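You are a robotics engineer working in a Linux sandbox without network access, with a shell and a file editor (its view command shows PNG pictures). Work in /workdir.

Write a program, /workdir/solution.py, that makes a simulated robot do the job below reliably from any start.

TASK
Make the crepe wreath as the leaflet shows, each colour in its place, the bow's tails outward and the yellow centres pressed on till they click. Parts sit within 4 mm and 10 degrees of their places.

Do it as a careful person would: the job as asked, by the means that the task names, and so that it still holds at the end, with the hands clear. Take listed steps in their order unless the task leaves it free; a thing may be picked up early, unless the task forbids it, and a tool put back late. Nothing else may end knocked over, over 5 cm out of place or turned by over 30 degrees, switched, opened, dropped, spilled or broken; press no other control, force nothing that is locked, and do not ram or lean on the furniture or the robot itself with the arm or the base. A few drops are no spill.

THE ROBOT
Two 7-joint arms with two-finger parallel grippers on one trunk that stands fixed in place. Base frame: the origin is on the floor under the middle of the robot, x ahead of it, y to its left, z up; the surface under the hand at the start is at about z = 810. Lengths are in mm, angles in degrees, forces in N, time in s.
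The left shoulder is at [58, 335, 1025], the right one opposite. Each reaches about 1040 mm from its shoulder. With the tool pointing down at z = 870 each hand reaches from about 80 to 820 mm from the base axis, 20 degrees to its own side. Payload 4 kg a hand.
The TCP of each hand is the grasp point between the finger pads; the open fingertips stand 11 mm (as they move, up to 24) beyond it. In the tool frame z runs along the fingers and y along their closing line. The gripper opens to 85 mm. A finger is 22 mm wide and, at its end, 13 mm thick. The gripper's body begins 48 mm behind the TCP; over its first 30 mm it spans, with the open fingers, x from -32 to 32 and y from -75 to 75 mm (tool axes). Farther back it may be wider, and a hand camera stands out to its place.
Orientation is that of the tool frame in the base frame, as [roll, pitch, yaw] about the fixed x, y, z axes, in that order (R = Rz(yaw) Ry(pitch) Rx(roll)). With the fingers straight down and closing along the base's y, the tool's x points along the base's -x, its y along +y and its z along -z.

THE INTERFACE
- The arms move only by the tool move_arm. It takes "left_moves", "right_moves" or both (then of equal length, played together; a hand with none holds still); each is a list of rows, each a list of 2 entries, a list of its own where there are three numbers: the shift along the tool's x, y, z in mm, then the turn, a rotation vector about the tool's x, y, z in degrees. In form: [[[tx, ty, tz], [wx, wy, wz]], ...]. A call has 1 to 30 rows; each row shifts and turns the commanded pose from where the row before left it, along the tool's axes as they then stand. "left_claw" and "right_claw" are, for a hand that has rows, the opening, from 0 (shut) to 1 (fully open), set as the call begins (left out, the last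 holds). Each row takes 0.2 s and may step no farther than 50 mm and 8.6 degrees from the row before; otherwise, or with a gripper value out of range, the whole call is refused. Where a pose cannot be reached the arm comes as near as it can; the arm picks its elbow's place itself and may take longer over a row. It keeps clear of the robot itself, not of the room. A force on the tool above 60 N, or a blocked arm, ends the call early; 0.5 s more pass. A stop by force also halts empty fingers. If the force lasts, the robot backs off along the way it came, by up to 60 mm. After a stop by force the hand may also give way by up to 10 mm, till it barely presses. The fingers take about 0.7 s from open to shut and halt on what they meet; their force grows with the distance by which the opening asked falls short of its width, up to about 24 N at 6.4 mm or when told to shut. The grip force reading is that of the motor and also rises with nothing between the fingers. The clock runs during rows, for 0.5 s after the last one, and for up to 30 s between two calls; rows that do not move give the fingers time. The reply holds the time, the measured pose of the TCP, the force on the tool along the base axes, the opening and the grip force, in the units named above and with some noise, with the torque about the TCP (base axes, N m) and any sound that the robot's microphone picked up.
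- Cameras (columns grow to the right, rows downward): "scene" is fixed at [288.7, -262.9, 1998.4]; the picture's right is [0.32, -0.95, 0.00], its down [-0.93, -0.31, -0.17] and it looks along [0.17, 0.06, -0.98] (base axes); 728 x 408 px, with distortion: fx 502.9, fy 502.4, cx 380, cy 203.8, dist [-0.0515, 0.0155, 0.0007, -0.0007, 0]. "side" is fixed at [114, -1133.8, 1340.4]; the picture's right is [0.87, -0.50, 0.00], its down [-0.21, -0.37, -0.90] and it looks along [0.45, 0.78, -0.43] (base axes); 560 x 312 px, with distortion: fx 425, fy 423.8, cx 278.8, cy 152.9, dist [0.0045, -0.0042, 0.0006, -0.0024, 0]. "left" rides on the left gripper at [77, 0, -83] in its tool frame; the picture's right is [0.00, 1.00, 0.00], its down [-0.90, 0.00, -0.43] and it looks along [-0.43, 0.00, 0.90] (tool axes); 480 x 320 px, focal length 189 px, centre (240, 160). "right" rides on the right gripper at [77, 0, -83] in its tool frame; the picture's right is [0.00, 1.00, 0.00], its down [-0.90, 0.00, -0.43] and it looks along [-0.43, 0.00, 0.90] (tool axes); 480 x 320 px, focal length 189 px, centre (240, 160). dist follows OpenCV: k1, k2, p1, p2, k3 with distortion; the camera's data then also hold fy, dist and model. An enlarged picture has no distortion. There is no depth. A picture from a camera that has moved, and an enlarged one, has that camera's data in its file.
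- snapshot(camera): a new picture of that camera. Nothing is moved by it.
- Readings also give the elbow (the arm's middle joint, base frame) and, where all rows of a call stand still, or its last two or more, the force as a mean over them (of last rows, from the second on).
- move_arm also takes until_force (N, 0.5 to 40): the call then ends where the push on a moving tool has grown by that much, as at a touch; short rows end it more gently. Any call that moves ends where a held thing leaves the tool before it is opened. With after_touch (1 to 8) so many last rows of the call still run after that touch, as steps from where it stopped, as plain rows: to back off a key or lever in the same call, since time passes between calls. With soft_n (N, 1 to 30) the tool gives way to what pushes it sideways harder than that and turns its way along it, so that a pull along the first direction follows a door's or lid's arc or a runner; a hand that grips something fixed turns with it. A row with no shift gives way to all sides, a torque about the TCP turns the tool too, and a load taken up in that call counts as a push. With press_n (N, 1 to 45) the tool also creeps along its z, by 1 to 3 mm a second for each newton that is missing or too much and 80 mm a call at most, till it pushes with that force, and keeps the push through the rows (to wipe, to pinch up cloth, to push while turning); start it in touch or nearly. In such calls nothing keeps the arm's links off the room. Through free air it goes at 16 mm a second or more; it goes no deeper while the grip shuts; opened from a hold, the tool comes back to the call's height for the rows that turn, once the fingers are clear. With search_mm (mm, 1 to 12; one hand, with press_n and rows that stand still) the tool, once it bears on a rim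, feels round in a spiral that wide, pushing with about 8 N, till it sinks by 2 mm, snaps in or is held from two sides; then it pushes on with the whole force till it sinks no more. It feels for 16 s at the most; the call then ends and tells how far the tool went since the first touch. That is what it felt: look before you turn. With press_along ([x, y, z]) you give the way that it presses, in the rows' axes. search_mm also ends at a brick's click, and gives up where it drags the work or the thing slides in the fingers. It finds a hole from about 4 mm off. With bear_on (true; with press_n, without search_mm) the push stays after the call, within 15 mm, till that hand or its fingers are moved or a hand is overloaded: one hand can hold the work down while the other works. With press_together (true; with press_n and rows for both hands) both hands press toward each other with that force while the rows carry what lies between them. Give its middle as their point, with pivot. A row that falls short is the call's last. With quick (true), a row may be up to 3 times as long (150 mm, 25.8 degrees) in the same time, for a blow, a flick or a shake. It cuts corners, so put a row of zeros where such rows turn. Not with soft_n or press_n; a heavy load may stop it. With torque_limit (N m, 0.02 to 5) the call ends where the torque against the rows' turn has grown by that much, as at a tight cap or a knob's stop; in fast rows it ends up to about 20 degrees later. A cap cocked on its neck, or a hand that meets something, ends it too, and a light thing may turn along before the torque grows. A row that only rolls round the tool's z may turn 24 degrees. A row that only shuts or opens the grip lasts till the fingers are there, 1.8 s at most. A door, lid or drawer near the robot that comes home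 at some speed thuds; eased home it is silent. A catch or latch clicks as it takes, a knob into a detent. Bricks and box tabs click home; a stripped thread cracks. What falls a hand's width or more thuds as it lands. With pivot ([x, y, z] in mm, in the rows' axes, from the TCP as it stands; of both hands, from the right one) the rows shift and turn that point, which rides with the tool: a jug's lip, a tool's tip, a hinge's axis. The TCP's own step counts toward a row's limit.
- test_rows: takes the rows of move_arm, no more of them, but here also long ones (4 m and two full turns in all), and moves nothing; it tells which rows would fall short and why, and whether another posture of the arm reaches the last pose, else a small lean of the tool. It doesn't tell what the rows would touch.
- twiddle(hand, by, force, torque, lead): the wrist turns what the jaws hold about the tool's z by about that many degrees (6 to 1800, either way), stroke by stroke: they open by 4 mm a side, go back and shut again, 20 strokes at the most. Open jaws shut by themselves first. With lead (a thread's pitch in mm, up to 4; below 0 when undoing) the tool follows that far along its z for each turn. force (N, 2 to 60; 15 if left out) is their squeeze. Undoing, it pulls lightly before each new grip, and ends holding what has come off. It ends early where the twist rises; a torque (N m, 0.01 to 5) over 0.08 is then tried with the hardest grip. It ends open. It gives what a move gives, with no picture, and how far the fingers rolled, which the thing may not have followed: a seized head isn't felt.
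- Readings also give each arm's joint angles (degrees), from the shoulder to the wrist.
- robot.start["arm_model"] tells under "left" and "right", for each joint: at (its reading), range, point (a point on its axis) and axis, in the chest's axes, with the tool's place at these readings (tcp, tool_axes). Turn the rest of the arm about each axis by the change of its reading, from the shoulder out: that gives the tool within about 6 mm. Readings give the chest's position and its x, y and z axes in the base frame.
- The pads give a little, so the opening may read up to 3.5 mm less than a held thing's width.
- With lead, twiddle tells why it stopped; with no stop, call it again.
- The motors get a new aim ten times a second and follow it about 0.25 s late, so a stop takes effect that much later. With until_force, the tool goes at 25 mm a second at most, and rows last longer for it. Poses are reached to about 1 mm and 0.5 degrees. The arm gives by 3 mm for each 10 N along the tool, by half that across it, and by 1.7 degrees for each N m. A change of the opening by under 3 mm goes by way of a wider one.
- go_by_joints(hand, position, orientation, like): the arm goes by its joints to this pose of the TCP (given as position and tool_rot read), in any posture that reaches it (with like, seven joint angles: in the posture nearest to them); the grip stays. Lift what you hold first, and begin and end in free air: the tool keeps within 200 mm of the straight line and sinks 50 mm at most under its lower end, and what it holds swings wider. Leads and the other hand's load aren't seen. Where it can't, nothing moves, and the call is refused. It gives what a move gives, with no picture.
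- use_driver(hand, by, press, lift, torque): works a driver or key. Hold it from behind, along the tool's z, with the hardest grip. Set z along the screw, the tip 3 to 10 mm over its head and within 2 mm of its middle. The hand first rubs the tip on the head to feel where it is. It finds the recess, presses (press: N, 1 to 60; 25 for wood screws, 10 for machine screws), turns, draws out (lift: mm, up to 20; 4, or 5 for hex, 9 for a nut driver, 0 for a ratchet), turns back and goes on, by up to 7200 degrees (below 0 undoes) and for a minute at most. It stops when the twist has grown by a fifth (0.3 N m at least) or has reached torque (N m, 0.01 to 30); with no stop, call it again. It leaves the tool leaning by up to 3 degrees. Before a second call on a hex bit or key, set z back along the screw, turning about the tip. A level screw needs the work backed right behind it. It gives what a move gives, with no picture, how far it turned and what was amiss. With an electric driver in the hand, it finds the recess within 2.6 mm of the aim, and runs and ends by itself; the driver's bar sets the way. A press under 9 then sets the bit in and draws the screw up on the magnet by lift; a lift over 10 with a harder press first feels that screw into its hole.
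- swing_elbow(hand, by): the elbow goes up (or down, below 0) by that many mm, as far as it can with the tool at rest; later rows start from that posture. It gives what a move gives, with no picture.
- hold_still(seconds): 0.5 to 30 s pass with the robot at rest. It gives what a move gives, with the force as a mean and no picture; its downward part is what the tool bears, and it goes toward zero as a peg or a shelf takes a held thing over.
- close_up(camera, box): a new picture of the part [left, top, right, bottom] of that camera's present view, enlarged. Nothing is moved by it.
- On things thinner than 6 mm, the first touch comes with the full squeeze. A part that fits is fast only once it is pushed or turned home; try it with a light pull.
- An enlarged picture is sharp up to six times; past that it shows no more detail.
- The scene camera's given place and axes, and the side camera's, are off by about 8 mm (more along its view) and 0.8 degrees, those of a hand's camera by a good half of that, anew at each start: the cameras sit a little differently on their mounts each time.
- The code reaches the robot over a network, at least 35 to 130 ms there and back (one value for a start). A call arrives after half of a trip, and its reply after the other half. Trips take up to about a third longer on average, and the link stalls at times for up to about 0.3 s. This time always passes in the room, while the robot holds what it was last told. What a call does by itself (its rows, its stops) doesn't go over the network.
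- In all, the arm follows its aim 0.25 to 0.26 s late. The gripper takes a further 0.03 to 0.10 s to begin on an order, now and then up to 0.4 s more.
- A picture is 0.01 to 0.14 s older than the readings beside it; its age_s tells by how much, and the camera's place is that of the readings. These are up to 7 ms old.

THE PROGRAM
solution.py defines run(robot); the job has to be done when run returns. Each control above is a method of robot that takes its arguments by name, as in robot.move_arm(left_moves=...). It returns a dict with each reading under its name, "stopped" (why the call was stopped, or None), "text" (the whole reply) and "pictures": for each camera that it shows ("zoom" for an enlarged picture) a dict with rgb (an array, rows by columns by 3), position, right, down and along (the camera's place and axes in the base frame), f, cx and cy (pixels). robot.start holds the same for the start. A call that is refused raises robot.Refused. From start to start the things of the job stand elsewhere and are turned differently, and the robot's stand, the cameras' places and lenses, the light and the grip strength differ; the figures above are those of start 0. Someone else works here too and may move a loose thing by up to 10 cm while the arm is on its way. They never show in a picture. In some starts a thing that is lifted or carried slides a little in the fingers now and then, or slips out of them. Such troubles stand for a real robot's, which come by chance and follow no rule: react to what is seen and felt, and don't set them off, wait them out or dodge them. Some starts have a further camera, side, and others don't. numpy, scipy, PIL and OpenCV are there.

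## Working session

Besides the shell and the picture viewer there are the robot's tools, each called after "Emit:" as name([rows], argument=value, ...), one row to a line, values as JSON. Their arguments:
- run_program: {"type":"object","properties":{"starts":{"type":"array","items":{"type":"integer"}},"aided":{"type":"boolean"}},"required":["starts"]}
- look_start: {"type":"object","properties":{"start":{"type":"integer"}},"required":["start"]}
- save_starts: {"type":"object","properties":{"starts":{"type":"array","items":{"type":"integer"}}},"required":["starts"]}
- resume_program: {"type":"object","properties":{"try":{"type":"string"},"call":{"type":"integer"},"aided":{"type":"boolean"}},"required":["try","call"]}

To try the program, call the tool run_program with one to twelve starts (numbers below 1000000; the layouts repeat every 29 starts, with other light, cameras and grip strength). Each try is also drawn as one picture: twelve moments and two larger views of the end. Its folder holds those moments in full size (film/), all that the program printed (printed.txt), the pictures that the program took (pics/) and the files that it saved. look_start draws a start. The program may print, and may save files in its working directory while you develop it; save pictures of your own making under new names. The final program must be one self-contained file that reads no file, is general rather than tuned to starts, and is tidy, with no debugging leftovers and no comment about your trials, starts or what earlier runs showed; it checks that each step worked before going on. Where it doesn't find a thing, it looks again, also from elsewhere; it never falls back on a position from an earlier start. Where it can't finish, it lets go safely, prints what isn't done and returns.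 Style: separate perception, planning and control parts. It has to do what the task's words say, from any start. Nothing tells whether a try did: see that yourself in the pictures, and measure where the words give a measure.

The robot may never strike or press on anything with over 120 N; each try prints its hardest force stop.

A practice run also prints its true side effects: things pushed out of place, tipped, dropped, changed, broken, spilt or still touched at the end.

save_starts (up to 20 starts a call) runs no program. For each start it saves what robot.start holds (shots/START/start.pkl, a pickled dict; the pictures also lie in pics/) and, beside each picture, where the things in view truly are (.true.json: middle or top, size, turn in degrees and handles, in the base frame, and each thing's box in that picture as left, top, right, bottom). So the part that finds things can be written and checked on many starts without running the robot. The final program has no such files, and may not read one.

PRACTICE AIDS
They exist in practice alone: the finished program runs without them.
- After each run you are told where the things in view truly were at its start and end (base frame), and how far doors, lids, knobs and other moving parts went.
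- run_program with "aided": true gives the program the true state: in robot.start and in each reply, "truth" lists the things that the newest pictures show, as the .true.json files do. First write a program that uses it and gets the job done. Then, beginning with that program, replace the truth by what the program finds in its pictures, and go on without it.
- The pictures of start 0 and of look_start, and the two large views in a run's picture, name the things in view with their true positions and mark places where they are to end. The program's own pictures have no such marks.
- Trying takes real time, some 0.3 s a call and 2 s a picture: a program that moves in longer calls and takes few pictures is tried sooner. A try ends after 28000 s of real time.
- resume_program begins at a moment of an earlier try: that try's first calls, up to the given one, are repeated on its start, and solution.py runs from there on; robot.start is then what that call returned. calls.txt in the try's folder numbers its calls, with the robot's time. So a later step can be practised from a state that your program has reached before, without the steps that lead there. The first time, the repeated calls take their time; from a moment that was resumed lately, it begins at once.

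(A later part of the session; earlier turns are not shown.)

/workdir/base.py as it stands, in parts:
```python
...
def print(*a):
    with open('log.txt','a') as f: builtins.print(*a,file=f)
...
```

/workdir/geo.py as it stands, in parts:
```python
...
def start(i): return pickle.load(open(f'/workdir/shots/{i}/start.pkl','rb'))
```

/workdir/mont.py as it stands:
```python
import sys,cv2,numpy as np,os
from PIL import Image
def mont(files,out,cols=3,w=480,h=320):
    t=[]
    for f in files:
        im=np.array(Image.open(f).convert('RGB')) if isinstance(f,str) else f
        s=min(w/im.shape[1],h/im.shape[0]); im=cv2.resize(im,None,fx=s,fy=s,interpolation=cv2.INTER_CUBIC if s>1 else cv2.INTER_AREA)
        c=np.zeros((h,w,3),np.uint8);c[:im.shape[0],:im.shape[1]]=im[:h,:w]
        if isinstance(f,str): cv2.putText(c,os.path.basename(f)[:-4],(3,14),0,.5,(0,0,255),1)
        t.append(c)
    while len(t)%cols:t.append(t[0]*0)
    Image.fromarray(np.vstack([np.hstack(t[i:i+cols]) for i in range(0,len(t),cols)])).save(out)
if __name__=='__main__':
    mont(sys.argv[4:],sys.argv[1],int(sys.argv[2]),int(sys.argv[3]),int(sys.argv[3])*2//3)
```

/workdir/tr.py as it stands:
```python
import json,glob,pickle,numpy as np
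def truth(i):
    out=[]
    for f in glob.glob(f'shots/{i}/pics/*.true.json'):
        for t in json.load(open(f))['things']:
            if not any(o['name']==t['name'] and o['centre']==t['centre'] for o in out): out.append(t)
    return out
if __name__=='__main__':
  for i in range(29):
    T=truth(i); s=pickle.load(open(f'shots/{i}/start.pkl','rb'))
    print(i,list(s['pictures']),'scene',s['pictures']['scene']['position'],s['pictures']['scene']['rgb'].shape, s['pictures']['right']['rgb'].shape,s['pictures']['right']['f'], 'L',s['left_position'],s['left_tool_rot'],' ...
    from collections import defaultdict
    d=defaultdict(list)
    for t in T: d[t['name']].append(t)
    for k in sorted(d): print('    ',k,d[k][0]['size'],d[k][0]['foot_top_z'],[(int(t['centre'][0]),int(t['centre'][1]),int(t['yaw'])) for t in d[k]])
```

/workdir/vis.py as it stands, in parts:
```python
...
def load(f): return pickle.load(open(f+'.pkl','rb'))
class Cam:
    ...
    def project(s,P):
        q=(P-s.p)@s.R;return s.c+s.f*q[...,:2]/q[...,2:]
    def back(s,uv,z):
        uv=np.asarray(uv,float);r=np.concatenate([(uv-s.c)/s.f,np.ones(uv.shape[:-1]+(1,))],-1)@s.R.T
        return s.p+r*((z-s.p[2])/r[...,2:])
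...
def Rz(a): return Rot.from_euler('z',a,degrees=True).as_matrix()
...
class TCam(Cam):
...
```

View /workdir/m.png

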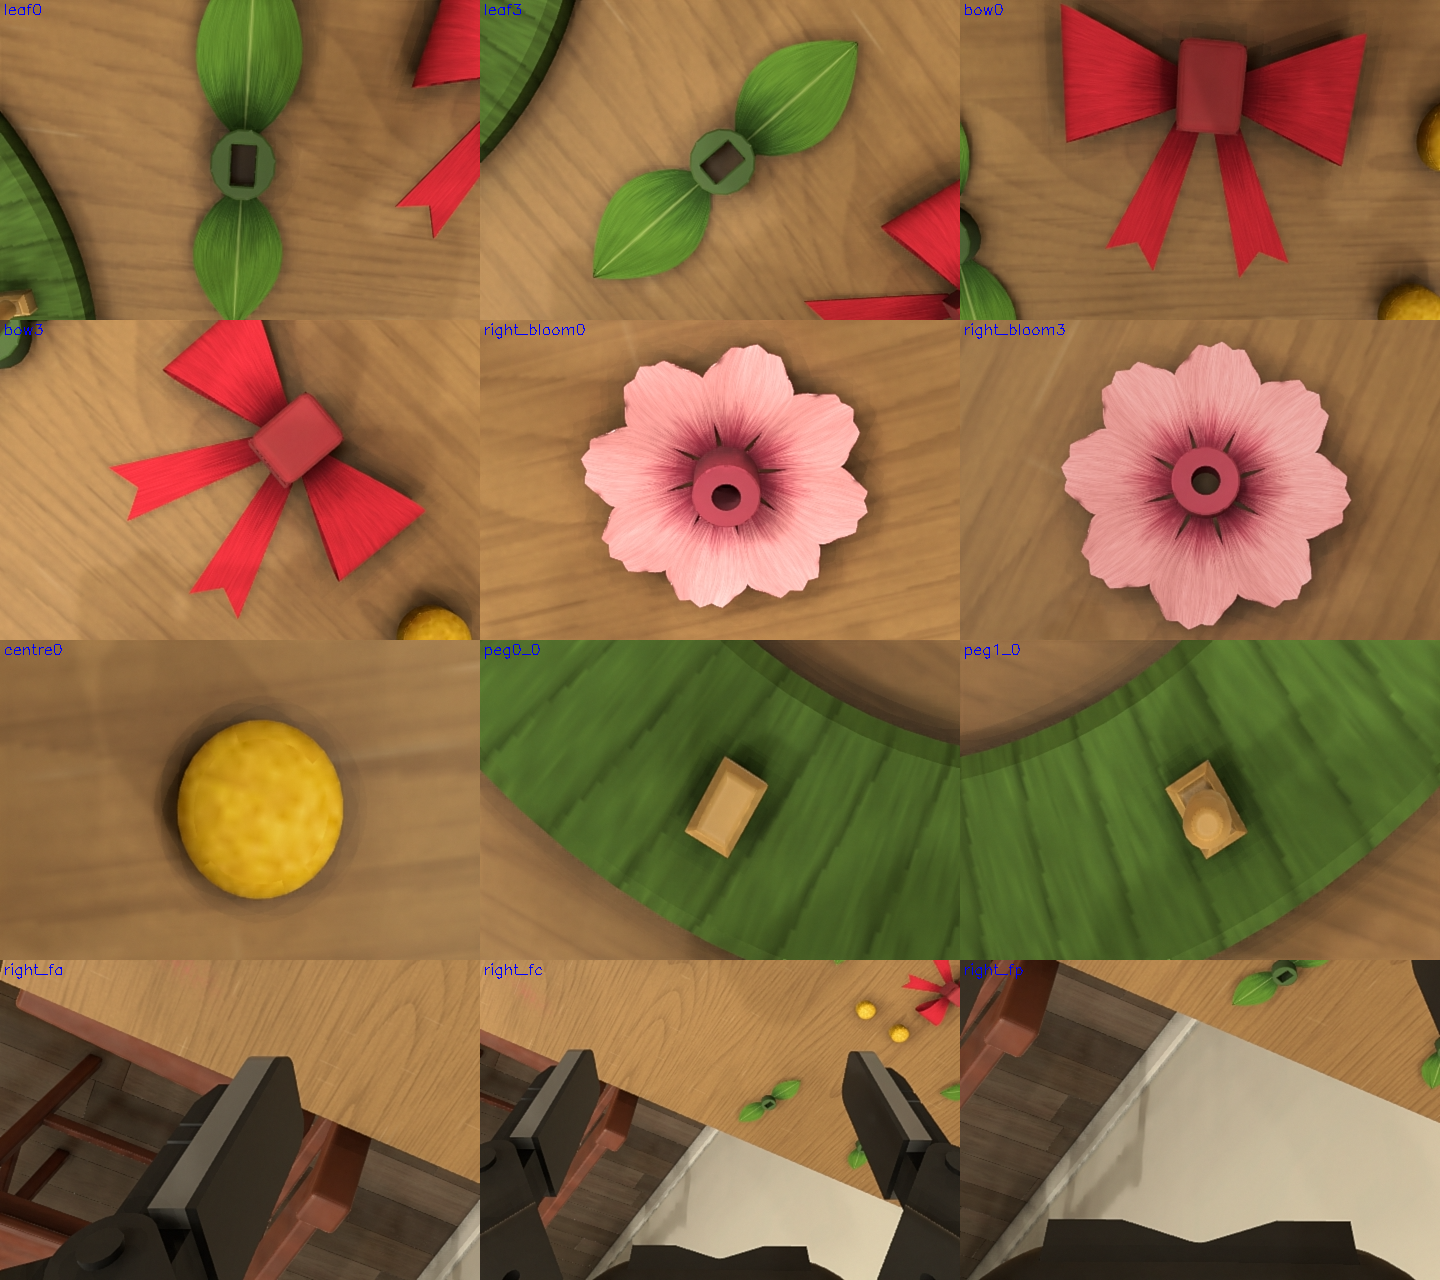

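```bash
cd /workdir; D=runs/007_start17; python3 mont.py m.png 3 640 $D/bow1.png $D/bow2.png $D/bow4.png $D/bow5.png $D/leaf1.png $D/leaf4.png $D/right_bloom8.png $D/centre2.png $D/centre1.png
```

```text
(no output)
```

View /workdir/m.png

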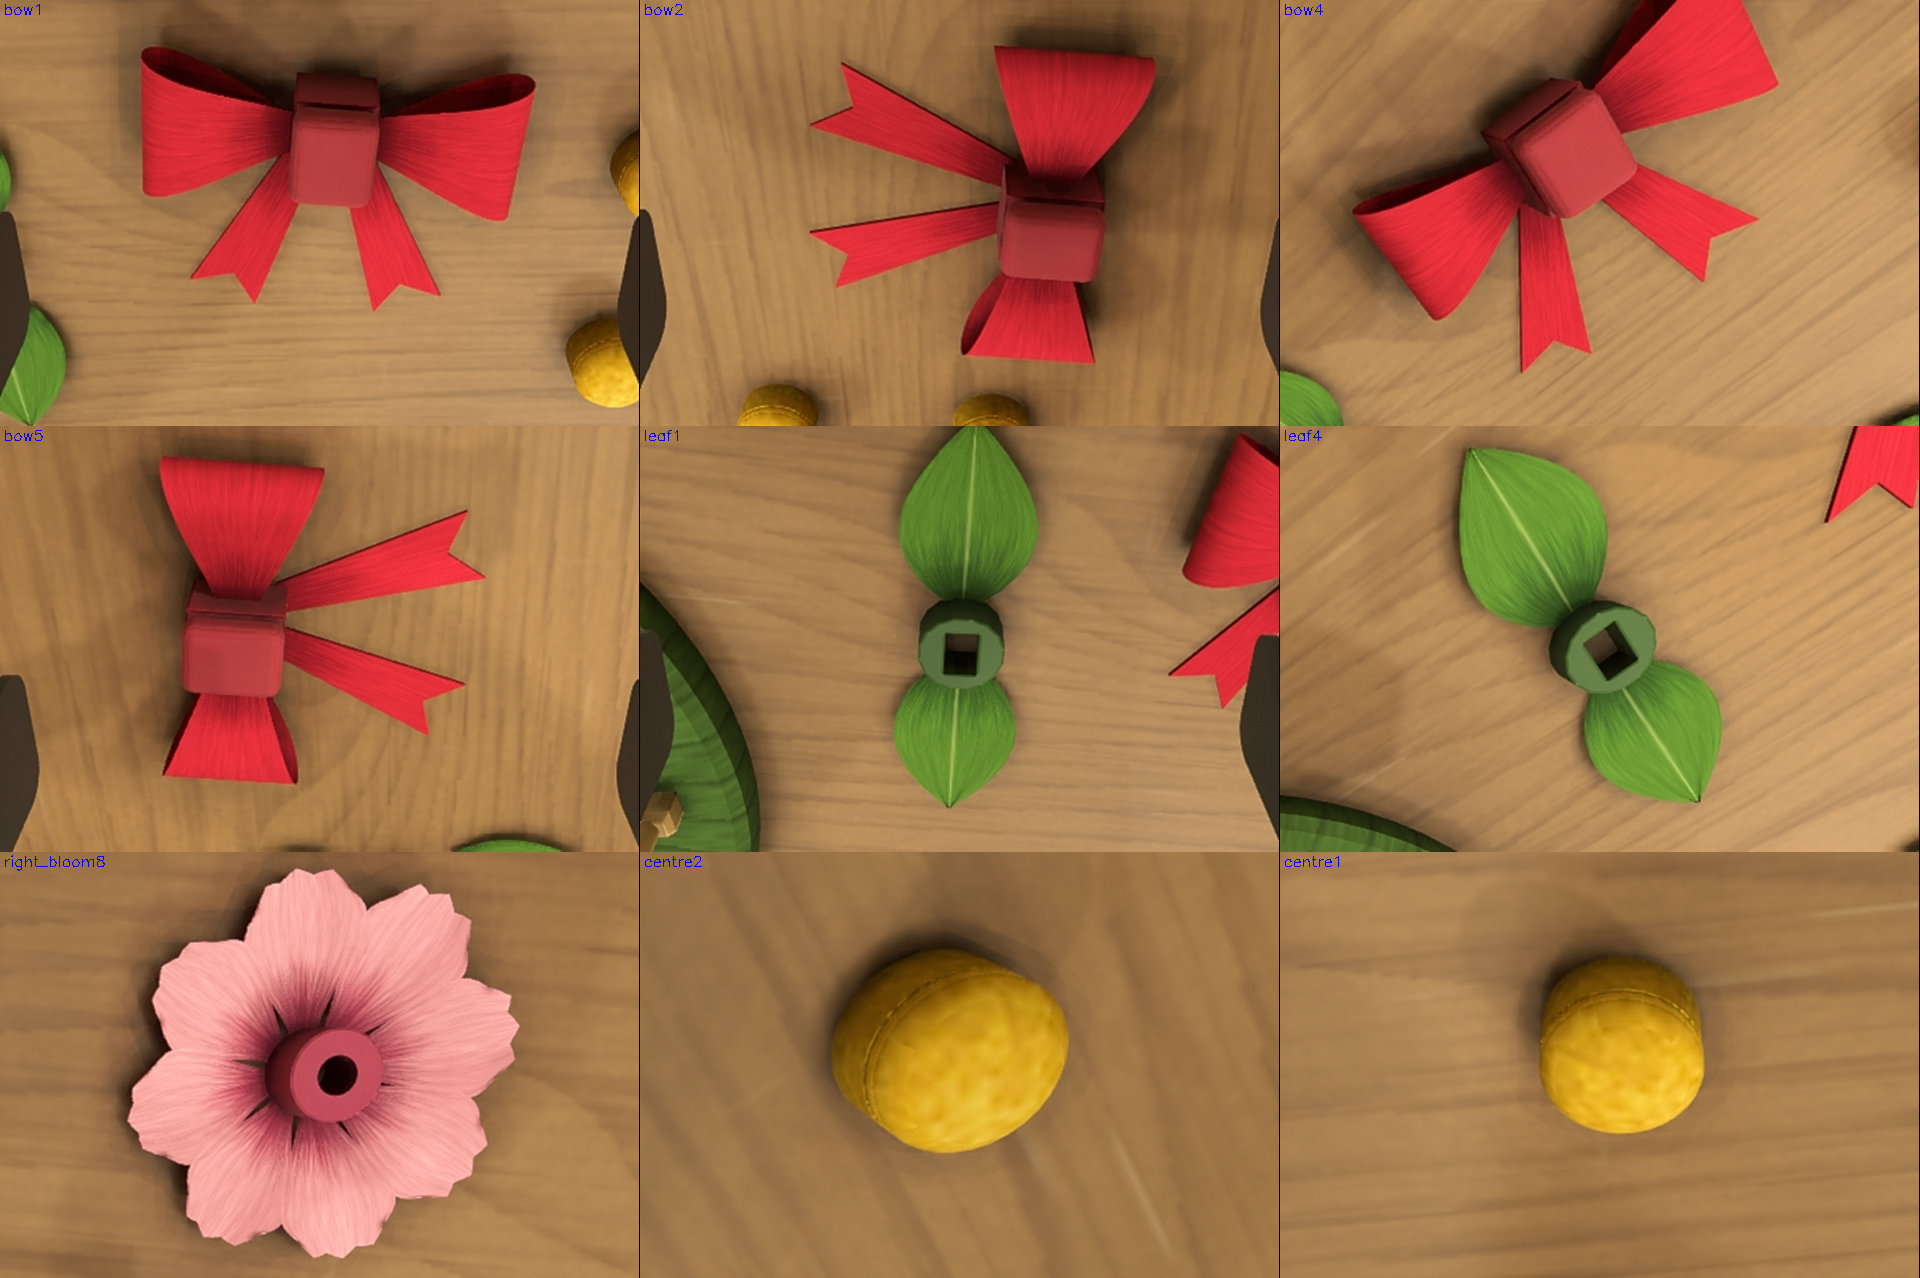

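```bash
cd /workdir; cat > tri.py <<'E'
from vis import *
X=pickle.load(open('ba2.pkl','rb'))
def tri(obs,st=17,h='right',s=.75):
    cams=[TCam(load(f'runs/007_start{st}/{k}'),X[st,h][:6]) for k in obs];uv=[np.array(v)*s for v in obs.values()]
    r=least_squares(lambda P:np.concatenate([c.project(P)-u for c,u in zip(cams,uv)]),cams[0].back(uv[0],815))
    return r.x,r.fun.std()
if __name__=='__main__':
  B={'Ro':dict(bow1=(191,278),bow2=(202,63),bow4=(242,372),bow5=(428,309)),
  'Rn':dict(bow1=(234,273),bow2=(211,106),bow4=(274,341),bow5=(425,277)),
  'Ri':dict(bow1=(255,302),bow2=(171,126),bow4=(311,353),bow5=(465,258)),
  'Li':dict(bow1=(374,310),bow2=(170,233),bow4=(424,281),bow5=(485,151)),
  'Ln':dict(bow1=(400,284),bow2=(208,255),bow4=(431,238),bow5=(449,128)),
  'Lo':dict(bow1=(440,294),bow2=(197,287),bow4=(478,218),bow5=(467,85)),
  'Rb':dict(bow1=(142,55),bow2=(514,62),bow4=(73,212),bow5=(163,349)),
  'Rf':dict(bow1=(144,192),bow2=(355,46),bow4=(160,319),bow5=(297,356)),
  'Lb':dict(bow1=(535,82),bow2=(455,362),bow5=(161,33)),
  'Lf':dict(bow1=(506,216),bow2=(322,352),bow4=(498,85),bow5=(324,42)),
  'top':dict(bow1=(333,160),bow2=(412,245),bow4=(298,155),bow5=(232,238)),
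  }
  P={k:tri(v) for k,v in B.items()}
  c=P['top'][0].copy();c[2]=810;u=(P['Ri'][0]+P['Li'][0])/2-c;yaw=np.degrees(np.arctan2(u[1],u[0]));print(c,yaw)
  for k,(p,e) in P.items(): print(k,(p-c)@Rz(yaw),round(e,2))
  print([t for t in load('runs/007_start17/bow1')['truth'] if 'bow' in t['name']])
  Lf={'t1':dict(leaf1=(334,-4),leaf4=(191,23),leaf3=(377/.75,43/.75)),'t2':dict(leaf1=(309,382),leaf4=(419,376),leaf3=(114/.75,277/.75)),'h':dict(leaf1=(321,228),leaf4=(327,226),leaf3=(242/.75,162/.75))}
  for k,v in Lf.items(): print(k,tri(v))
  print([t for t in load('runs/007_start17/leaf1')['truth'] if 'leaf' in t['name']])
E
python3 tri.py
```

```text
[ 670.123 -357.092  810.   ] 173.71710750032256
Ro [ 49.42  -31.914   0.359] 0.64
Rn [ 47.026 -21.264   0.523] 1.06
Ri [ 56.217 -15.31    0.319] 0.54
Li [56.285 15.31   0.346] 0.59
Ln [46.849 20.94   0.711] 0.69
Lo [49.484 31.666  0.365] 0.48
Rb [-16.899 -41.769   8.774] 1.66
Rf [ 17.173 -41.75    9.03 ] 2.57
Lb [-16.84   42.122   8.758] 1.2
Lf [17.417 42.052  8.895] 1.81
top [ 0.     0.    18.325] 1.62
[{'name': 'crepe bow', 'centre': [650.0, -355.0, 820.0], 'size': [73.0, 84.0, 21.0], 'yaw': 174.0, 'tilt': 0, 'foot_top_z': [810.0, 831.0]}]
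t1 (array([ 686.462, -263.937,  812.617]), np.float64(0.5390731362672524))
t2 (array([ 575.119, -270.938,  812.403]), np.float64(0.37974829360325996))
h (array([ 630.695, -267.281,  817.64 ]), np.float64(0.844439373828386))
[{'name': 'leaf pair', 'centre': [821.0, -446.0, 814.0], 'size': [112.0, 30.0, 9.0], 'yaw': 36.0, 'tilt': 0, 'foot_top_z': [810.0, 819.0]}, {'name': 'leaf pair', 'centre': [517.0, -345.0, 814.0], 'size': [112.0, 30.0, 9.0], 'yaw': 105.0, 'tilt': 0, 'foot_top_z': [810.0, 819.0]}, {'name': 'leaf pair', 'centre': [631.0, -268.0, 814.0], 'size': [112.0, 30.0, 9.0], 'yaw': -176.0, 'tilt': 0, 'foot_top_z': [810.0, 819.0]}, {'name': 'leaf pair', 'centre': [580.0, -612.0, 814.0], 'size': [112.0, 30.0, 9.0], 'yaw': -107.0, 'tilt': 0, 'foot_top_z': [810.0, 819.0]}, {'name': 'leaf pair', 'centre': [412.0, -340.0, 814.0], 'size': [112.0, 30.0, 9.0], 'yaw': -68.0, 'tilt': 0, 'foot_top_z': [810.0, 819.0]}, {'name': 'leaf pair', 'centre': [750.0, -612.0, 814.0], 'size': [112.0, 30.0, 9.0], 'yaw': -64.0, 'tilt': 0, 'foot_top_z': [810.0, 819.0]}]
```

```bash
cd /workdir; cat > base2.py <<'E'
import numpy as np, time, pickle, builtins
from scipy.spatial.transform import Rotation as Rot
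from PIL import Image
np.set_printoptions(suppress=True,precision=2,linewidth=200)
def rpy(v): return Rot.from_euler('xyz',v,degrees=True).as_matrix()
def att(head=0.,tilt=0.):
    return Rot.from_euler('z',head,degrees=True).as_matrix()@np.diag([1.,-1,-1])@Rot.from_euler('y',tilt,degrees=True).as_matrix()
SH={'left':np.array([58,335,1025.]),'right':np.array([58,-335,1025.])}
def wrap(a): return (a+180)%360-180
CAM=np.array([77,0,-83.]);AL=np.array([-0.4307,0,0.9024]);DN=np.array([-0.9024,0,-0.4307])
Z=[[0,0,0],[0,0,0]]
def print(*a):
    with open('log.txt','a') as f: builtins.print(*a,file=f)
def save(pic,name):
    Image.fromarray(pic['rgb']).save(name+'.png'); pickle.dump(pic,open(name+'.pkl','wb'))
class Arm:
    def __init__(s,robot,h):
        s.r=robot;s.h=h;s.upd(robot.start);s.cp=s.p.copy();s.cR=s.R.copy();s.vp=.25;s.vr=.04;s.head,s.tilt=s.ht()
    def upd(s,o):
        s.o=o;s.p=np.array(o[s.h+'_position'],float);s.R=rpy(o[s.h+'_tool_rot']);s.w=o[s.h+'_grip_width']
    def az(s,p): d=np.array(p[:2])-SH[s.h][:2]; return np.degrees(np.arctan2(d[1],d[0]))
    def ht(s):
        y=s.cR[:,1];head=np.degrees(np.arctan2(y[0],-y[1]));f=np.array([np.cos(np.radians(head)),np.sin(np.radians(head)),0])
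        return head,np.degrees(np.arctan2(s.cR[:,2]@f,-s.cR[2,2]))
    def go(s,p=None,head=None,tilt=None,claw=None,step=45,still=0,tag='',**kw):
        turn=head is not None or tilt is not None
        if head is not None: s.head=head
        if tilt is not None: s.tilt=tilt
        rows=[];far=0
        if p is not None:
            p=np.array(p,float);h0,t0=s.ht();a0=s.az(s.cp);a1=s.az(p)
            dh=wrap(s.head-a1)-wrap(h0-a0)+a1-a0
            if abs(wrap(dh))<3 or not turn: dh=wrap(dh)
            far=np.linalg.norm(p-s.cp)
            n=int(max(1,np.ceil(far/step),np.ceil(np.hypot(dh,s.tilt-t0)/8)));d=(p-s.cp)/n
            for i in range(1,n+1):
                Rn=att(h0+dh*i/n,t0+(s.tilt-t0)*i/n) if turn else s.cR
                rows.append([(s.cR.T@d).tolist(),Rot.from_matrix(s.cR.T@Rn).as_rotvec(degrees=True).tolist()]);s.cR=Rn
            s.cp=p.copy()
        rows+=[Z]*still
        while rows:
            a={s.h+'_moves':rows[:30]};rows=rows[30:]
            if claw is not None:a[s.h+'_claw']=claw
            o=s.r.move_arm(**a,**kw)
            if o['stopped']:break
        s.upd(o);err=s.p-s.cp;rot=Rot.from_matrix(s.R@s.cR.T).as_rotvec(degrees=True)
        if o['stopped'] or 'press_n' in kw or np.linalg.norm(err)>6: s.cp=s.p.copy();s.vp=.25
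        elif far>1:
            s.vp+=far**2*s.vr*(np.pi/180)**2;k=s.vp/(s.vp+.25);s.vp*=1-k;s.cp=s.cp+k*err
            if turn: s.vr+=.001;k=s.vr/(s.vr+.04);s.vr*=1-k;s.cR=Rot.from_rotvec(k*rot,degrees=True).as_matrix()@s.cR
        extra={k:v for k,v in o.items() if not k.startswith(('left','right','chest','truth','pictures','text','clock','stopped'))}
        print(tag,s.h[0],s.p,round(s.head),round(s.tilt),'err',err,rot,'F',o[s.h+'_contact_force'],'T',o[s.h+'_wrist_torque'],'w',s.w,o[s.h+'_grasp_force'],o['stopped'],o['clock'],extra or '')
        return o
    def snap(s,name):
        z=s.r.snapshot(camera=s.h);p=z['pictures'][s.h];p.update(tp=s.p,tR=s.R,w=s.w,truth=z.get('truth'));save(p,name);return p
    def zoom(s,P,half,name):
        c=s.R.T@(np.array(P,float)-s.p)-CAM
        z=c@AL;u=240+188.8*c[1]/z;v=160+188.8*(c@DN)/z
        w=min(240,max(40,half*188.8/z*1.5));h=w/1.5
        u=np.clip(u,w,480-w);v=np.clip(v,h,320-h)
        z=s.r.close_up(camera=s.h,box=[int(u-w),int(v-h),int(u+w),int(v+h)])
        p=z['pictures']['zoom'];p.update(tp=s.p,tR=s.R,w=s.w,truth=z.get('truth'));save(p,name);return p
def U(a): return np.array([np.cos(np.radians(a)),np.sin(np.radians(a)),0])
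UP=np.array([0,0,1.])
E
cat > e1.py <<'E'
def things(pic,key): return [t for t in pic['truth'] if key in t['name']]
def run(robot):
    L=Arm(robot,'left');A=Arm(robot,'right')
    L.go([280,480,1120],10,0)
    T=robot.start['truth'];ring=things(robot.start,'ring')[0]
    def peg(k): return np.array([*ring['centre'][:2],824.])+100*U(ring['yaw']-90+k*360/7),ring['yaw']-90+k*360/7
    def near(key,P): return min(things(robot.start,key),key=lambda t:np.linalg.norm(np.array(t['centre'])-P))
    def do(name,t,k,off,low,opening,seat,rel,sym):
        nonlocal ring
        P=np.array([*t['centre'][:2],810.])+off*U(t['yaw'])
        Q,ry=peg(k)
        c=[(max(abs(wrap(t['yaw']+r-A.az(P))),abs(wrap(ry+r+s-A.az(Q)))),r,s) for r in rel for s in sym]
        _,r,s=min(c)
        A.go(P+UP*120,t['yaw']+r,0,claw=opening/85,still=2,tag=name)
        p=A.zoom(P,45,name+'_a');t=min(things(p,t['name']),key=lambda u:np.linalg.norm(np.array(u['centre'])-t['centre']));P=np.array([*t['centre'][:2],810.])+off*U(t['yaw'])
        A.go(P+UP*50,t['yaw']+r,0)
        A.go(P+UP*(24.1+low),step=3,until_force=3,still=0,tag='down')
        A.go(still=2);A.zoom(P+UP*8,45,name+'_b')
        A.go(claw=0,still=4,tag='grip');h=A.p[2]-810
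        A.zoom(P+UP*8,45,name+'_c')
        A.go(A.cp+UP*80,still=2,tag='lift');A.zoom(A.p-UP*15,45,name+'_d')
        A.go(Q+UP*(h+60),ry+r+s,0,still=2);p=A.snap(name+'_e');ring=things(p,'ring')[0];print(ring);Q,ry=peg(k)
        top=13 if k==0 else 30
        A.go(Q+UP*(h+top+3),ry+r+s,0,still=2,tag='over');A.zoom(Q+UP*top,45,name+'_f')
        o=A.go(Q+UP*(h+seat-2),step=2,until_force=4,tag='insert');print('  gap',A.p[2]-824-h-seat);print(o['text'])
        A.go(still=3);A.zoom(Q+UP*(seat+8),45,name+'_g')
        o=A.go(still=8,press_n=8 if name!='centre' else 20,tag='press');print('  gap',A.p[2]-824-h-seat);print(o['text'])
        A.go(still=3);A.zoom(Q+UP*(seat+8),45,name+'_h')
        A.go(claw=opening/85,still=3,tag='open')
        A.go(A.cp+UP*80,still=2);p=A.zoom(Q+UP*(seat+8),45,name+'_i');print(things(p,t['name']),things(p,'ring'))
    do('bow',near('bow',peg(0)[0]),0,-19.6,5,38,0,(90,-90),(0,))
    do('leaf',near('leaf',np.array([517,-345,814])),1,0,1.5,34,0,(0,180),(0,180))
    do('bloom',near('bloom',peg(1)[0]),1,0,5,26,9,range(0,360,45),range(0,360,45))
    do('centre',near('centre',peg(1)[0]),1,0,2,34,22,range(0,360,45),range(0,360,45))
E
cat base2.py e1.py > solution.py; python3 - <<'E'
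from tr import *
for t in truth(17): print(t['name'],t['centre'],t['yaw'])
E
```

```text
wreath ring [558.0, -100.0, 832.0] -90.0
leaf pair [821.0, -446.0, 814.0] 36.0
pink crepe bloom [596.0, 142.0, 816.0] -88.0
leaf pair [517.0, -345.0, 814.0] 105.0
white crepe bloom [516.0, 256.0, 816.0] -107.0
leaf pair [631.0, -268.0, 814.0] -176.0
orange crepe bloom [398.0, 419.0, 816.0] 93.0
leaf pair [580.0, -612.0, 814.0] -107.0
pink crepe bloom [378.0, -14.0, 816.0] 19.0
leaf pair [412.0, -340.0, 814.0] -68.0
white crepe bloom [437.0, 143.0, 816.0] 77.0
leaf pair [750.0, -612.0, 814.0] -64.0
orange crepe bloom [784.0, 306.0, 816.0] 61.0
crepe bow [650.0, -355.0, 820.0] 174.0
small flower centre [701.0, 91.0, 817.0] 120.0
small flower centre [410.0, 295.0, 817.0] 159.0
```

Emit:
run_program(starts=[17,9], aided=true)

```text
start 17: the program ran to its end; ended at 119 s after 94 calls; force stops 0; side effects: none; picture: runs/008_start17/film.png
truly, at the start (base frame, mm): wreath ring middle [558.0, -100.0, 832.0], turned -90.0 degrees; leaf pair middle [821.0, -446.0, 814.0], turned 36.0 degrees; pink crepe bloom middle [596.0, 142.0, 816.0], turned -88.0 degrees; leaf pair middle [517.0, -345.0, 814.0], turned 105.0 degrees; white crepe bloom middle [516.0, 256.0, 816.0], turned -107.0 degrees; leaf pair middle [631.0, -268.0, 814.0], turned -176.0 degrees; orange crepe bloom middle [398.0, 419.0, 816.0], turned 93.0 degrees; leaf pair middle [580.0, -612.0, 814.0], turned -107.0 degrees; pink crepe bloom middle [378.0, -14.0, 816.0], turned 19.0 degrees; leaf pair middle [412.0, -340.0, 814.0], turned -68.0 degrees; white crepe bloom middle [437.0, 143.0, 816.0], turned 77.0 degrees; leaf pair middle [750.0, -612.0, 814.0], turned -64.0 degrees; orange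 crepe bloom middle [784.0, 306.0, 816.0], turned 61.0 degrees; crepe bow middle [650.0, -355.0, 820.0], turned 174.0 degrees; small flower centre middle [701.0, 91.0, 817.0], turned 120.0 degrees; small flower centre middle [410.0, 295.0, 817.0], turned 159.0 degrees
truly, at the end (base frame, mm): wreath ring middle [558.0, -100.0, 832.0], turned -90.0 degrees; leaf pair middle [821.0, -446.0, 814.0], turned 36.0 degrees; pink crepe bloom middle [596.0, 142.0, 816.0], turned -88.0 degrees; leaf pair middle [496.0, -178.0, 828.0], turned -128.0 degrees; white crepe bloom middle [516.0, 256.0, 816.0], turned -107.0 degrees; leaf pair middle [631.0, -268.0, 814.0], turned -176.0 degrees; orange crepe bloom middle [398.0, 419.0, 816.0], turned 93.0 degrees; leaf pair middle [580.0, -612.0, 814.0], turned -107.0 degrees; pink crepe bloom middle [496.0, -178.0, 839.0], turned -38.0 degrees; leaf pair middle [412.0, -340.0, 814.0], turned -68.0 degrees; white crepe bloom middle [437.0, 143.0, 816.0], turned 77.0 degrees; leaf pair middle [750.0, -612.0, 814.0], turned -64.0 degrees; orange crepe bloom middle [784.0, 306.0, 816.0], turned 61.0 degrees; crepe bow middle [439.0, -100.0, 834.0], turned -180.0 degrees; small flower centre middle [701.0, 91.0, 817.0], turned 120.0 degrees; small flower centre middle [410.0, 295.0, 817.0], turned 159.0 degrees

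start 9: the program ran to its end; ended at 112 s after 93 calls; force stops 0; side effects: none; picture: runs/008_start9/film.png
truly, at the start (base frame, mm): wreath ring middle [558.0, -150.0, 832.0], turned -90.0 degrees; leaf pair middle [595.0, -301.0, 814.0], turned 179.0 degrees; pink crepe bloom middle [477.0, 72.0, 816.0], turned 58.0 degrees; leaf pair middle [504.0, -503.0, 814.0], turned -105.0 degrees; white crepe bloom middle [362.0, -85.0, 816.0], turned -122.0 degrees; leaf pair middle [585.0, -433.0, 814.0], turned -103.0 degrees; orange crepe bloom middle [684.0, 275.0, 816.0], turned 35.0 degrees; leaf pair middle [361.0, -527.0, 814.0], turned 164.0 degrees; pink crepe bloom middle [547.0, 231.0, 816.0], turned -18.0 degrees; leaf pair middle [551.0, -615.0, 814.0], turned 23.0 degrees; white crepe bloom middle [602.0, 88.0, 816.0], turned 177.0 degrees; leaf pair middle [378.0, -411.0, 814.0], turned -83.0 degrees; orange crepe bloom middle [287.0, 162.0, 816.0], turned -65.0 degrees; crepe bow middle [720.0, -476.0, 820.0], turned -102.0 degrees; small flower centre middle [431.0, 221.0, 817.0], turned -66.0 degrees; small flower centre middle [278.0, 66.0, 817.0], turned -113.0 degrees
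truly, at the end (base frame, mm): wreath ring middle [558.0, -150.0, 832.0], turned -90.0 degrees; leaf pair middle [495.0, -228.0, 828.0], turned -128.0 degrees; pink crepe bloom middle [477.0, 72.0, 816.0], turned 58.0 degrees; leaf pair middle [504.0, -503.0, 814.0], turned -105.0 degrees; white crepe bloom middle [495.0, -228.0, 839.0], turned -174.0 degrees; leaf pair middle [585.0, -433.0, 814.0], turned -103.0 degrees; orange crepe bloom middle [684.0, 275.0, 816.0], turned 35.0 degrees; leaf pair middle [361.0, -527.0, 814.0], turned 164.0 degrees; pink crepe bloom middle [547.0, 231.0, 816.0], turned -18.0 degrees; leaf pair middle [551.0, -615.0, 814.0], turned 23.0 degrees; white crepe bloom middle [602.0, 88.0, 816.0], turned 177.0 degrees; leaf pair middle [378.0, -411.0, 814.0], turned -83.0 degrees; orange crepe bloom middle [287.0, 162.0, 816.0], turned -65.0 degrees; crepe bow middle [438.0, -150.0, 834.0], turned 180.0 degrees; small flower centre middle [431.0, 221.0, 817.0], turned -66.0 degrees; small flower centre middle [495.0, -228.0, 853.0], turned -174.0 degrees
```

```bash
cd /workdir; grep -v '^\(left_\|right_\|chest\|clock\)' runs/008_start9/log.txt | cut -c1-250; D=runs/008_start9; python3 mont.py m.png 6 320 $(for n in bow leaf bloom centre; do for k in b d f g h i; do echo $D/${n}_$k.png; done; done)
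```

```text
 l [ 280.5  480.4 1119. ] 10 0 err [ 0.5  0.4 -1. ] [0.08 0.12 0.4 ] F [-0.4, 0.2, 1.0] T [0.02, -0.02, -0.03] w 85.1 0.2 None 5.4 
bow r [ 723.4 -456.3  927.9] -12 0 err [-0.68  0.53 -2.1 ] [0.02 0.1  0.3 ] F [1.1, 0.6, 0.3] T [0.02, 0.0, 0.01] w 38.0 0.0 None 11.1 
 r [ 724.6 -457.7  861.1] -12 0 err [ 0.52 -0.87  1.1 ] [ 0.04  0.2  -0.2 ] F [0.5, 0.0, 0.9] T [0.0, -0.03, 0.03] w 38.0 0.1 None 12.2 
down r [ 724.9 -457.7  840.5] -12 0 err [ 0.82 -0.87  1.4 ] [ 0.01  0.03 -0.13] F [1.0, -0.3, 0.0] T [0.0, -0.01, 0.02] w 38.0 0.1 None 14.4 
 r [ 724.8 -457.7  840.9] -12 0 err [ 0.44 -0.57  1.32] [ 0.01  0.03 -0.13] F [0.7, 0.2, 0.2] T [-0.03, 0.03, 0.0] w 38.0 0.0 None 15.3 
grip r [ 724.8 -457.7  840.9] -12 0 err [ 0.44 -0.57  1.32] [ 0.01  0.03 -0.13] F [0.0, 0.4, -0.7] T [0.0, -0.02, 0.01] w 22.1 44.2 None 17.2 
lift r [ 723.1 -456.3  921.6] -12 0 err [-1.26  0.83  2.02] [ 0.01  0.03 -0.13] F [0.6, 0.1, 0.2] T [-0.01, 0.01, 0.02] w 22.1 43.6 None 18.8 
 r [ 458.7 -151.5  916.3] -90 0 err [ 0.7 -1.5  1.4] [-0.2  0.  -0.1] F [-0.2, 1.1, -0.3] T [0.04, 0.0, -0.01] w 22.1 43.5 None 21.9 
{'name': 'wreath ring', 'centre': [558.0, -150.0, 832.0], 'size': [240.0, 239.0, 44.0], 'yaw': -90.0, 'tilt': 0, 'foot_top_z': [810.0, 854.0]}
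over r [ 457.7 -149.   871.4] -90 0 err [-0.3  1.   0.5] [-0.2  0.  -0.1] F [-0.2, 0.0, -0.1] T [-0.05, -0.01, 0.01] w 22.1 44.2 None 23.4 
insert r [ 458.  -148.9  867.8] -90 0 err [ 0.   1.1 14.9] [-0.15  0.   -0.08] F [-0.3, 0.1, 0.7] T [0.0, -0.01, 0.03] w 22.1 43.7 stopped in row 4 (right hand): the force on the tool changed by as much as was asked; the commanded pose now lies on th
  gap 12.899999999999977
right joints allow a turn about the tool's z of: [120.0, -350.0]
stopped in row 4 (right hand): the force on the tool changed by as much as was asked; the commanded pose now lies on the row's line, as far along as the tool got
 r [ 458.1 -148.9  867.8] -90 0 err [0.1 0.  0. ] [-0.15  0.   -0.08] F [-0.3, 0.4, 0.0] T [0.03, 0.0, 0.02] w 22.1 43.7 None 26.0 
press r [ 458.4 -148.7  867.7] -90 0 err [ 0.4  0.2 -0.1] [-0.15  0.   -0.08] F [-2.1, -1.7, 7.9] T [-0.05, 0.08, -0.02] w 22.1 43.4 None 28.3 
  gap 12.800000000000068
right joints allow a turn about the tool's z of: [120.0, -350.0]
 r [ 458.5 -148.6  867.7] -90 0 err [0.1 0.1 0. ] [-0.15  0.   -0.08] F [-2.5, -0.9, 7.4] T [-0.04, 0.04, 0.01] w 22.1 43.2 None 29.5 
open r [ 458.5 -148.6  867.8] -90 0 err [0.1 0.1 0.1] [-0.15  0.   -0.08] F [-0.6, -0.7, 0.1] T [-0.02, 0.0, 0.01] w 37.8 0.0 None 31.4 
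 r [ 458.4 -148.8  944.2] -90 0 err [ 0.  -0.1 -3.5] [-0.05 -0.2  -0.08] F [-0.6, -0.3, 0.3] T [0.01, -0.01, 0.06] w 37.8 0.0 None 32.8 
[{'name': 'crepe bow', 'centre': [439.0, -144.0, 845.0], 'size': [73.0, 84.0, 21.0], 'yaw': -180.0, 'tilt': 21, 'foot_top_z': [821.0, 870.0]}] [{'name': 'wreath ring', 'centre': [558.0, -150.0, 832.0], 'size': [240.0, 239.0, 44.0], 'yaw': -90.0, 'til
leaf r [ 594.6 -301.1  927.9] 359 0 err [-0.4 -0.1 -2.1] [ 0.1 -0.1  0. ] F [0.0, -0.3, -0.2] T [0.0, -0.03, 0.01] w 34.1 0.1 None 36.3 
 r [ 594.2 -301.6  860.6] 359 0 err [-0.8 -0.6  0.6] [ 0.1 -0.1 -0.1] F [0.1, 0.5, 0.2] T [-0.04, 0.04, -0.03] w 34.1 0.0 None 37.6 
down r [ 595.1 -301.7  835.2] 359 0 err [ 0.1 -0.7 -0.4] [ 0.08 -0.08  0.02] F [-0.1, -0.4, 0.0] T [0.02, -0.01, -0.01] w 34.1 0.1 None 39.9 
 r [ 595.2 -301.7  835.4] 359 0 err [ 0.17 -0.52 -0.09] [ 0.08 -0.08  0.02] F [0.1, 0.6, 0.3] T [0.0, 0.03, 0.02] w 34.1 0.1 None 40.9 
grip r [ 595.2 -301.6  835.4] 359 0 err [ 0.17 -0.42 -0.09] [ 0.08 -0.08  0.02] F [0.1, -0.2, 0.4] T [-0.02, 0.02, 0.01] w 20.2 44.2 None 42.8 
lift r [ 596.1 -300.6  917.6] 359 0 err [1.07 0.58 2.11] [ 0.08 -0.18 -0.08] F [-1.1, 0.1, -0.4] T [0.0, 0.01, 0.04] w 20.2 43.8 None 44.3 
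 r [ 495.6 -228.2  908.4] 51 0 err [-0.05 -0.02 -1.  ] [-0.03 -0.36 -0.23] F [0.5, 0.4, 0.6] T [0.0, 0.03, 0.03] w 20.2 43.5 None 46.8 
{'name': 'wreath ring', 'centre': [558.0, -150.0, 832.0], 'size': [240.0, 239.0, 44.0], 'yaw': -90.0, 'tilt': 0, 'foot_top_z': [810.0, 854.0]}
over r [ 495.4 -228.2  881.2] 51 0 err [-0.25 -0.02 -1.2 ] [-0.08  0.06  0.27] F [0.8, 0.4, -0.1] T [0.0, 0.0, 0.0] w 20.2 43.8 None 48.1 
insert r [ 495.9 -227.9  849.4] 51 0 err [0.25 0.28 2.  ] [-0.07  0.05  0.23] F [-0.2, -0.1, 0.8] T [0.02, -0.01, -0.01] w 20.2 43.7 stopped in row 18 (right hand): the force on the tool changed by as much as was asked; the commanded pose now lies on
  gap 0.0
right joints allow a turn about the tool's z of: [270.0, -190.0]
stopped in row 18 (right hand): the force on the tool changed by as much as was asked; the commanded pose now lies on the row's line, as far along as the tool got
 r [ 496.  -227.9  849.4] 51 0 err [0.1 0.  0. ] [-0.07  0.05  0.23] F [0.1, 0.5, 0.3] T [-0.01, 0.0, -0.03] w 20.2 43.9 None 53.8 
press r [ 496.1 -227.9  849.4] 51 0 err [0.2 0.  0. ] [ 0.01 -0.01  0.23] F [-2.0, -1.1, 8.4] T [0.1, 0.11, -0.01] w 20.2 44.0 None 56.2 
  gap 0.0
right joints allow a turn about the tool's z of: [270.0, -190.0]
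 r [ 496.2 -227.9  849.4] 51 0 err [0.1 0.  0. ] [ 0.01 -0.01  0.13] F [-1.6, -1.0, 7.9] T [0.07, 0.08, 0.0] w 20.2 44.1 None 57.3 
open r [ 496.1 -228.   849.4] 51 0 err [ 0.  -0.1  0. ] [-0.07  0.05  0.13] F [0.0, -0.2, 0.2] T [-0.03, -0.01, 0.03] w 34.0 0.1 None 59.3 
 r [ 495.6 -229.3  925.3] 51 0 err [-0.5 -1.4 -4.1] [-0.07  0.05  0.13] F [0.0, -0.1, 0.6] T [-0.01, 0.0, -0.04] w 34.0 0.0 None 60.6 
[{'name': 'leaf pair', 'centre': [496.0, -228.0, 828.0], 'size': [112.0, 30.0, 9.0], 'yaw': -128.0, 'tilt': 0, 'foot_top_z': [824.0, 833.0]}, {'name': 'leaf pair', 'centre': [504.0, -503.0, 814.0], 'size': [112.0, 30.0, 9.0], 'yaw': -105.0, 'tilt': 0
bloom r [362.6 -86.3 928.6] 58 0 err [ 0.6 -1.3 -1.4] [-0.02 -0.22  0.1 ] F [-0.3, 0.3, 0.7] T [0.01, -0.01, -0.03] w 26.0 0.2 None 62.8 
 r [361.9 -85.3 859.7] 58 0 err [-0.1 -0.3 -0.3] [-0.11 -0.17  0.1 ] F [-0.1, 1.2, 0.5] T [-0.04, 0.0, 0.0] w 26.0 0.1 None 64.0 
down r [361.7 -84.5 840.7] 58 0 err [-0.3  0.5  1.6] [-0.   -0.2   0.08] F [0.0, -0.3, 1.1] T [0.0, 0.03, -0.02] w 26.0 0.0 stopped in row 7 (right hand): the force on the tool changed by as much as was asked; the commanded pose now lies on the row's
 r [361.8 -84.4 840.7] 58 0 err [0.1 0.1 0. ] [-0.   -0.2   0.08] F [-0.8, -0.5, 0.6] T [-0.01, -0.01, 0.0] w 26.0 0.0 None 67.0 
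grip r [361.8 -84.4 840.8] 58 0 err [0.1 0.1 0.1] [-0.   -0.2   0.08] F [0.4, 0.3, 0.7] T [-0.03, -0.02, -0.06] w 14.9 43.8 None 68.9 
lift r [361.2 -83.1 920.4] 58 0 err [-0.5  1.4 -0.3] [-0.   -0.2   0.08] F [-0.1, -0.6, 0.5] T [0.03, -0.01, -0.03] w 14.9 44.3 None 70.5 
 r [ 494.5 -228.3  915.6] 366 0 err [-1.15 -0.12  0.8 ] [ 0.13 -0.29 -0.13] F [0.2, 0.2, 0.0] T [0.0, 0.0, 0.0] w 14.9 43.5 None 73.0 
{'name': 'wreath ring', 'centre': [558.0, -150.0, 832.0], 'size': [240.0, 239.0, 44.0], 'yaw': -90.0, 'tilt': 0, 'foot_top_z': [810.0, 854.0]}
over r [ 494.7 -228.2  888.3] 366 0 err [-0.95 -0.02  0.5 ] [-0.02  0.2  -0.13] F [-0.1, 0.2, 0.2] T [0.03, -0.02, 0.02] w 14.9 43.3 None 74.4 
insert r [ 496.3 -228.2  863.8] 366 0 err [ 0.65 -0.02  2.  ] [-0.02  0.17 -0.11] F [-0.2, -0.1, 0.3] T [-0.03, -0.02, 0.01] w 14.9 43.8 stopped in row 14 (right hand): the force on the tool changed by as much as was asked; the commanded pose now lie
  gap 0.0
right joints allow a turn about the tool's z of: [230.0, -240.0]
stopped in row 14 (right hand): the force on the tool changed by as much as was asked; the commanded pose now lies on the row's line, as far along as the tool got
 r [ 496.4 -228.1  863.8] 366 0 err [0.1 0.1 0. ] [-0.02  0.17 -0.11] F [1.0, 0.1, -0.5] T [0.01, 0.03, -0.01] w 14.9 43.7 None 79.2 
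press r [ 496.7 -228.1  863.7] 366 0 err [ 0.4  0.1 -0.1] [-0.01  0.07 -0.11] F [-1.9, -0.4, 8.6] T [-0.05, 0.02, 0.01] w 14.9 43.7 None 81.5 
  gap -0.09999999999990905
right joints allow a turn about the tool's z of: [230.0, -240.0]
 r [ 496.8 -228.1  863.7] 366 0 err [0.1 0.  0. ] [-0.01  0.07 -0.11] F [-1.6, -0.4, 7.5] T [-0.05, 0.05, 0.01] w 14.9 44.3 None 82.7 
open r [ 496.7 -228.2  863.7] 366 0 err [ 0.  -0.1  0. ] [-0.02  0.17 -0.11] F [0.4, 0.0, 0.0] T [0.02, -0.06, -0.02] w 26.4 0.0 None 84.7 
 r [ 496.1 -227.6  939.8] 366 0 err [-0.6  0.5 -3.9] [-0.01  0.07 -0.11] F [-0.3, 0.0, 1.0] T [-0.02, -0.05, -0.01] w 26.4 0.1 None 86.0 
[{'name': 'white crepe bloom', 'centre': [496.0, -228.0, 839.0], 'size': [70.0, 70.0, 13.0], 'yaw': -174.0, 'tilt': 0, 'foot_top_z': [833.0, 846.0]}, {'name': 'white crepe bloom', 'centre': [602.0, 88.0, 816.0], 'size': [70.0, 70.0, 13.0], 'yaw': 177
centre r [275.9  63.2 927.2] 67 0 err [-2.1 -2.8 -2.8] [-0.13 -0.05 -0.2 ] F [0.4, -0.6, 0.1] T [0.01, -0.02, 0.0] w 34.6 0.1 None 89.0 
 r [278.6  65.8 859.4] 67 0 err [ 0.6 -0.2 -0.6] [-0.13 -0.05 -0.2 ] F [-0.6, -0.2, 0.3] T [-0.02, -0.02, -0.01] w 34.6 0.0 None 90.2 
down r [279.1  67.2 835.3] 67 0 err [ 1.1  1.2 -0.8] [-0.11 -0.04 -0.27] F [-0.9, 0.0, -0.3] T [0.04, 0.02, 0.01] w 34.6 0.0 None 92.4 
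 r [279.3  67.4 835.7] 67 0 err [ 0.99  1.06 -0.17] [-0.11 -0.04 -0.27] F [0.5, 0.0, -0.1] T [0.0, -0.03, 0.0] w 34.6 0.1 None 93.3 
grip r [279.2  67.4 835.8] 67 0 err [ 0.89  1.06 -0.07] [-0.11 -0.05  0.23] F [-0.7, -0.5, -0.1] T [-0.02, 0.0, 0.0] w 20.4 44.0 None 95.3 
lift r [280.5  67.  914.5] 67 0 err [ 2.19  0.66 -1.37] [-0.02 -0.08  0.23] F [-1.1, -0.5, 0.2] T [-0.01, 0.01, 0.03] w 20.4 43.4 None 96.8 
 r [ 494.9 -228.   910.7] 366 0 err [-0.75  0.18  0.9 ] [-0.19 -0.12 -0.03] F [0.8, -0.2, 0.3] T [0.03, -0.02, 0.01] w 20.4 43.8 None 99.8 
{'name': 'wreath ring', 'centre': [558.0, -150.0, 832.0], 'size': [240.0, 239.0, 44.0], 'yaw': -90.0, 'tilt': 0, 'foot_top_z': [810.0, 854.0]}
over r [ 495.5 -227.6  882. ] 366 0 err [-0.15  0.58 -0.8 ] [-0.19 -0.12 -0.03] F [-0.3, 0.5, -0.9] T [-0.05, 0.0, 0.01] w 20.4 43.6 None 101.1 
insert r [ 496.2 -227.7  872.1] 366 0 err [0.55 0.48 2.3 ] [-0.06 -0.09 -0.02] F [0.7, -0.2, 1.0] T [0.06, 0.02, 0.01] w 20.4 44.1 stopped in row 7 (right hand): the force on the tool changed by as much as was asked; the commanded pose now lies on th
  gap 0.3000000000000682
right joints allow a turn about the tool's z of: [230.0, -240.0]
heard: snap
stopped in row 7 (right hand): the force on the tool changed by as much as was asked; the commanded pose now lies on the row's line, as far along as the tool got
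 r [ 496.2 -227.7  872.1] 366 0 err [0. 0. 0.] [-0.06 -0.09 -0.02] F [-0.8, -0.1, -0.6] T [0.09, -0.02, 0.04] w 20.4 43.9 None 104.7 
press r [ 496.2 -227.8  872. ] 366 0 err [ 0.  -0.1 -0.1] [-0.05 -0.19 -0.02] F [-5.6, -2.6, 19.4] T [-0.01, 0.16, -0.03] w 20.4 44.3 None 107.0 
  gap 0.20000000000004547
right joints allow a turn about the tool's z of: [230.0, -240.0]
 r [ 496.2 -227.8  872. ] 366 0 err [0. 0. 0.] [-0.05 -0.19 -0.02] F [-5.8, -2.1, 19.3] T [-0.01, 0.14, -0.04] w 20.4 43.4 None 108.2 
open r [ 497.  -227.7  871.8] 366 0 err [ 0.8  0.1 -0.2] [-0.06 -0.09 -0.02] F [0.2, 0.0, -1.0] T [0.02, -0.01, 0.05] w 34.2 0.0 None 110.2 
 r [ 497.3 -226.3  941.8] 366 0 err [  1.1   1.5 -10.2] [-0.05 -0.19 -0.02] F [-0.7, 0.2, 0.3] T [0.0, -0.02, -0.01] w 34.2 0.1 None 111.5 
[{'name': 'small flower centre', 'centre': [431.0, 221.0, 817.0], 'size': [21.0, 20.0, 14.0], 'yaw': -66.0, 'tilt': 0, 'foot_top_z': [810.0, 824.0]}, {'name': 'small flower centre', 'centre': [495.0, -228.0, 853.0], 'size': [21.0, 20.0, 14.0], 'yaw':
```

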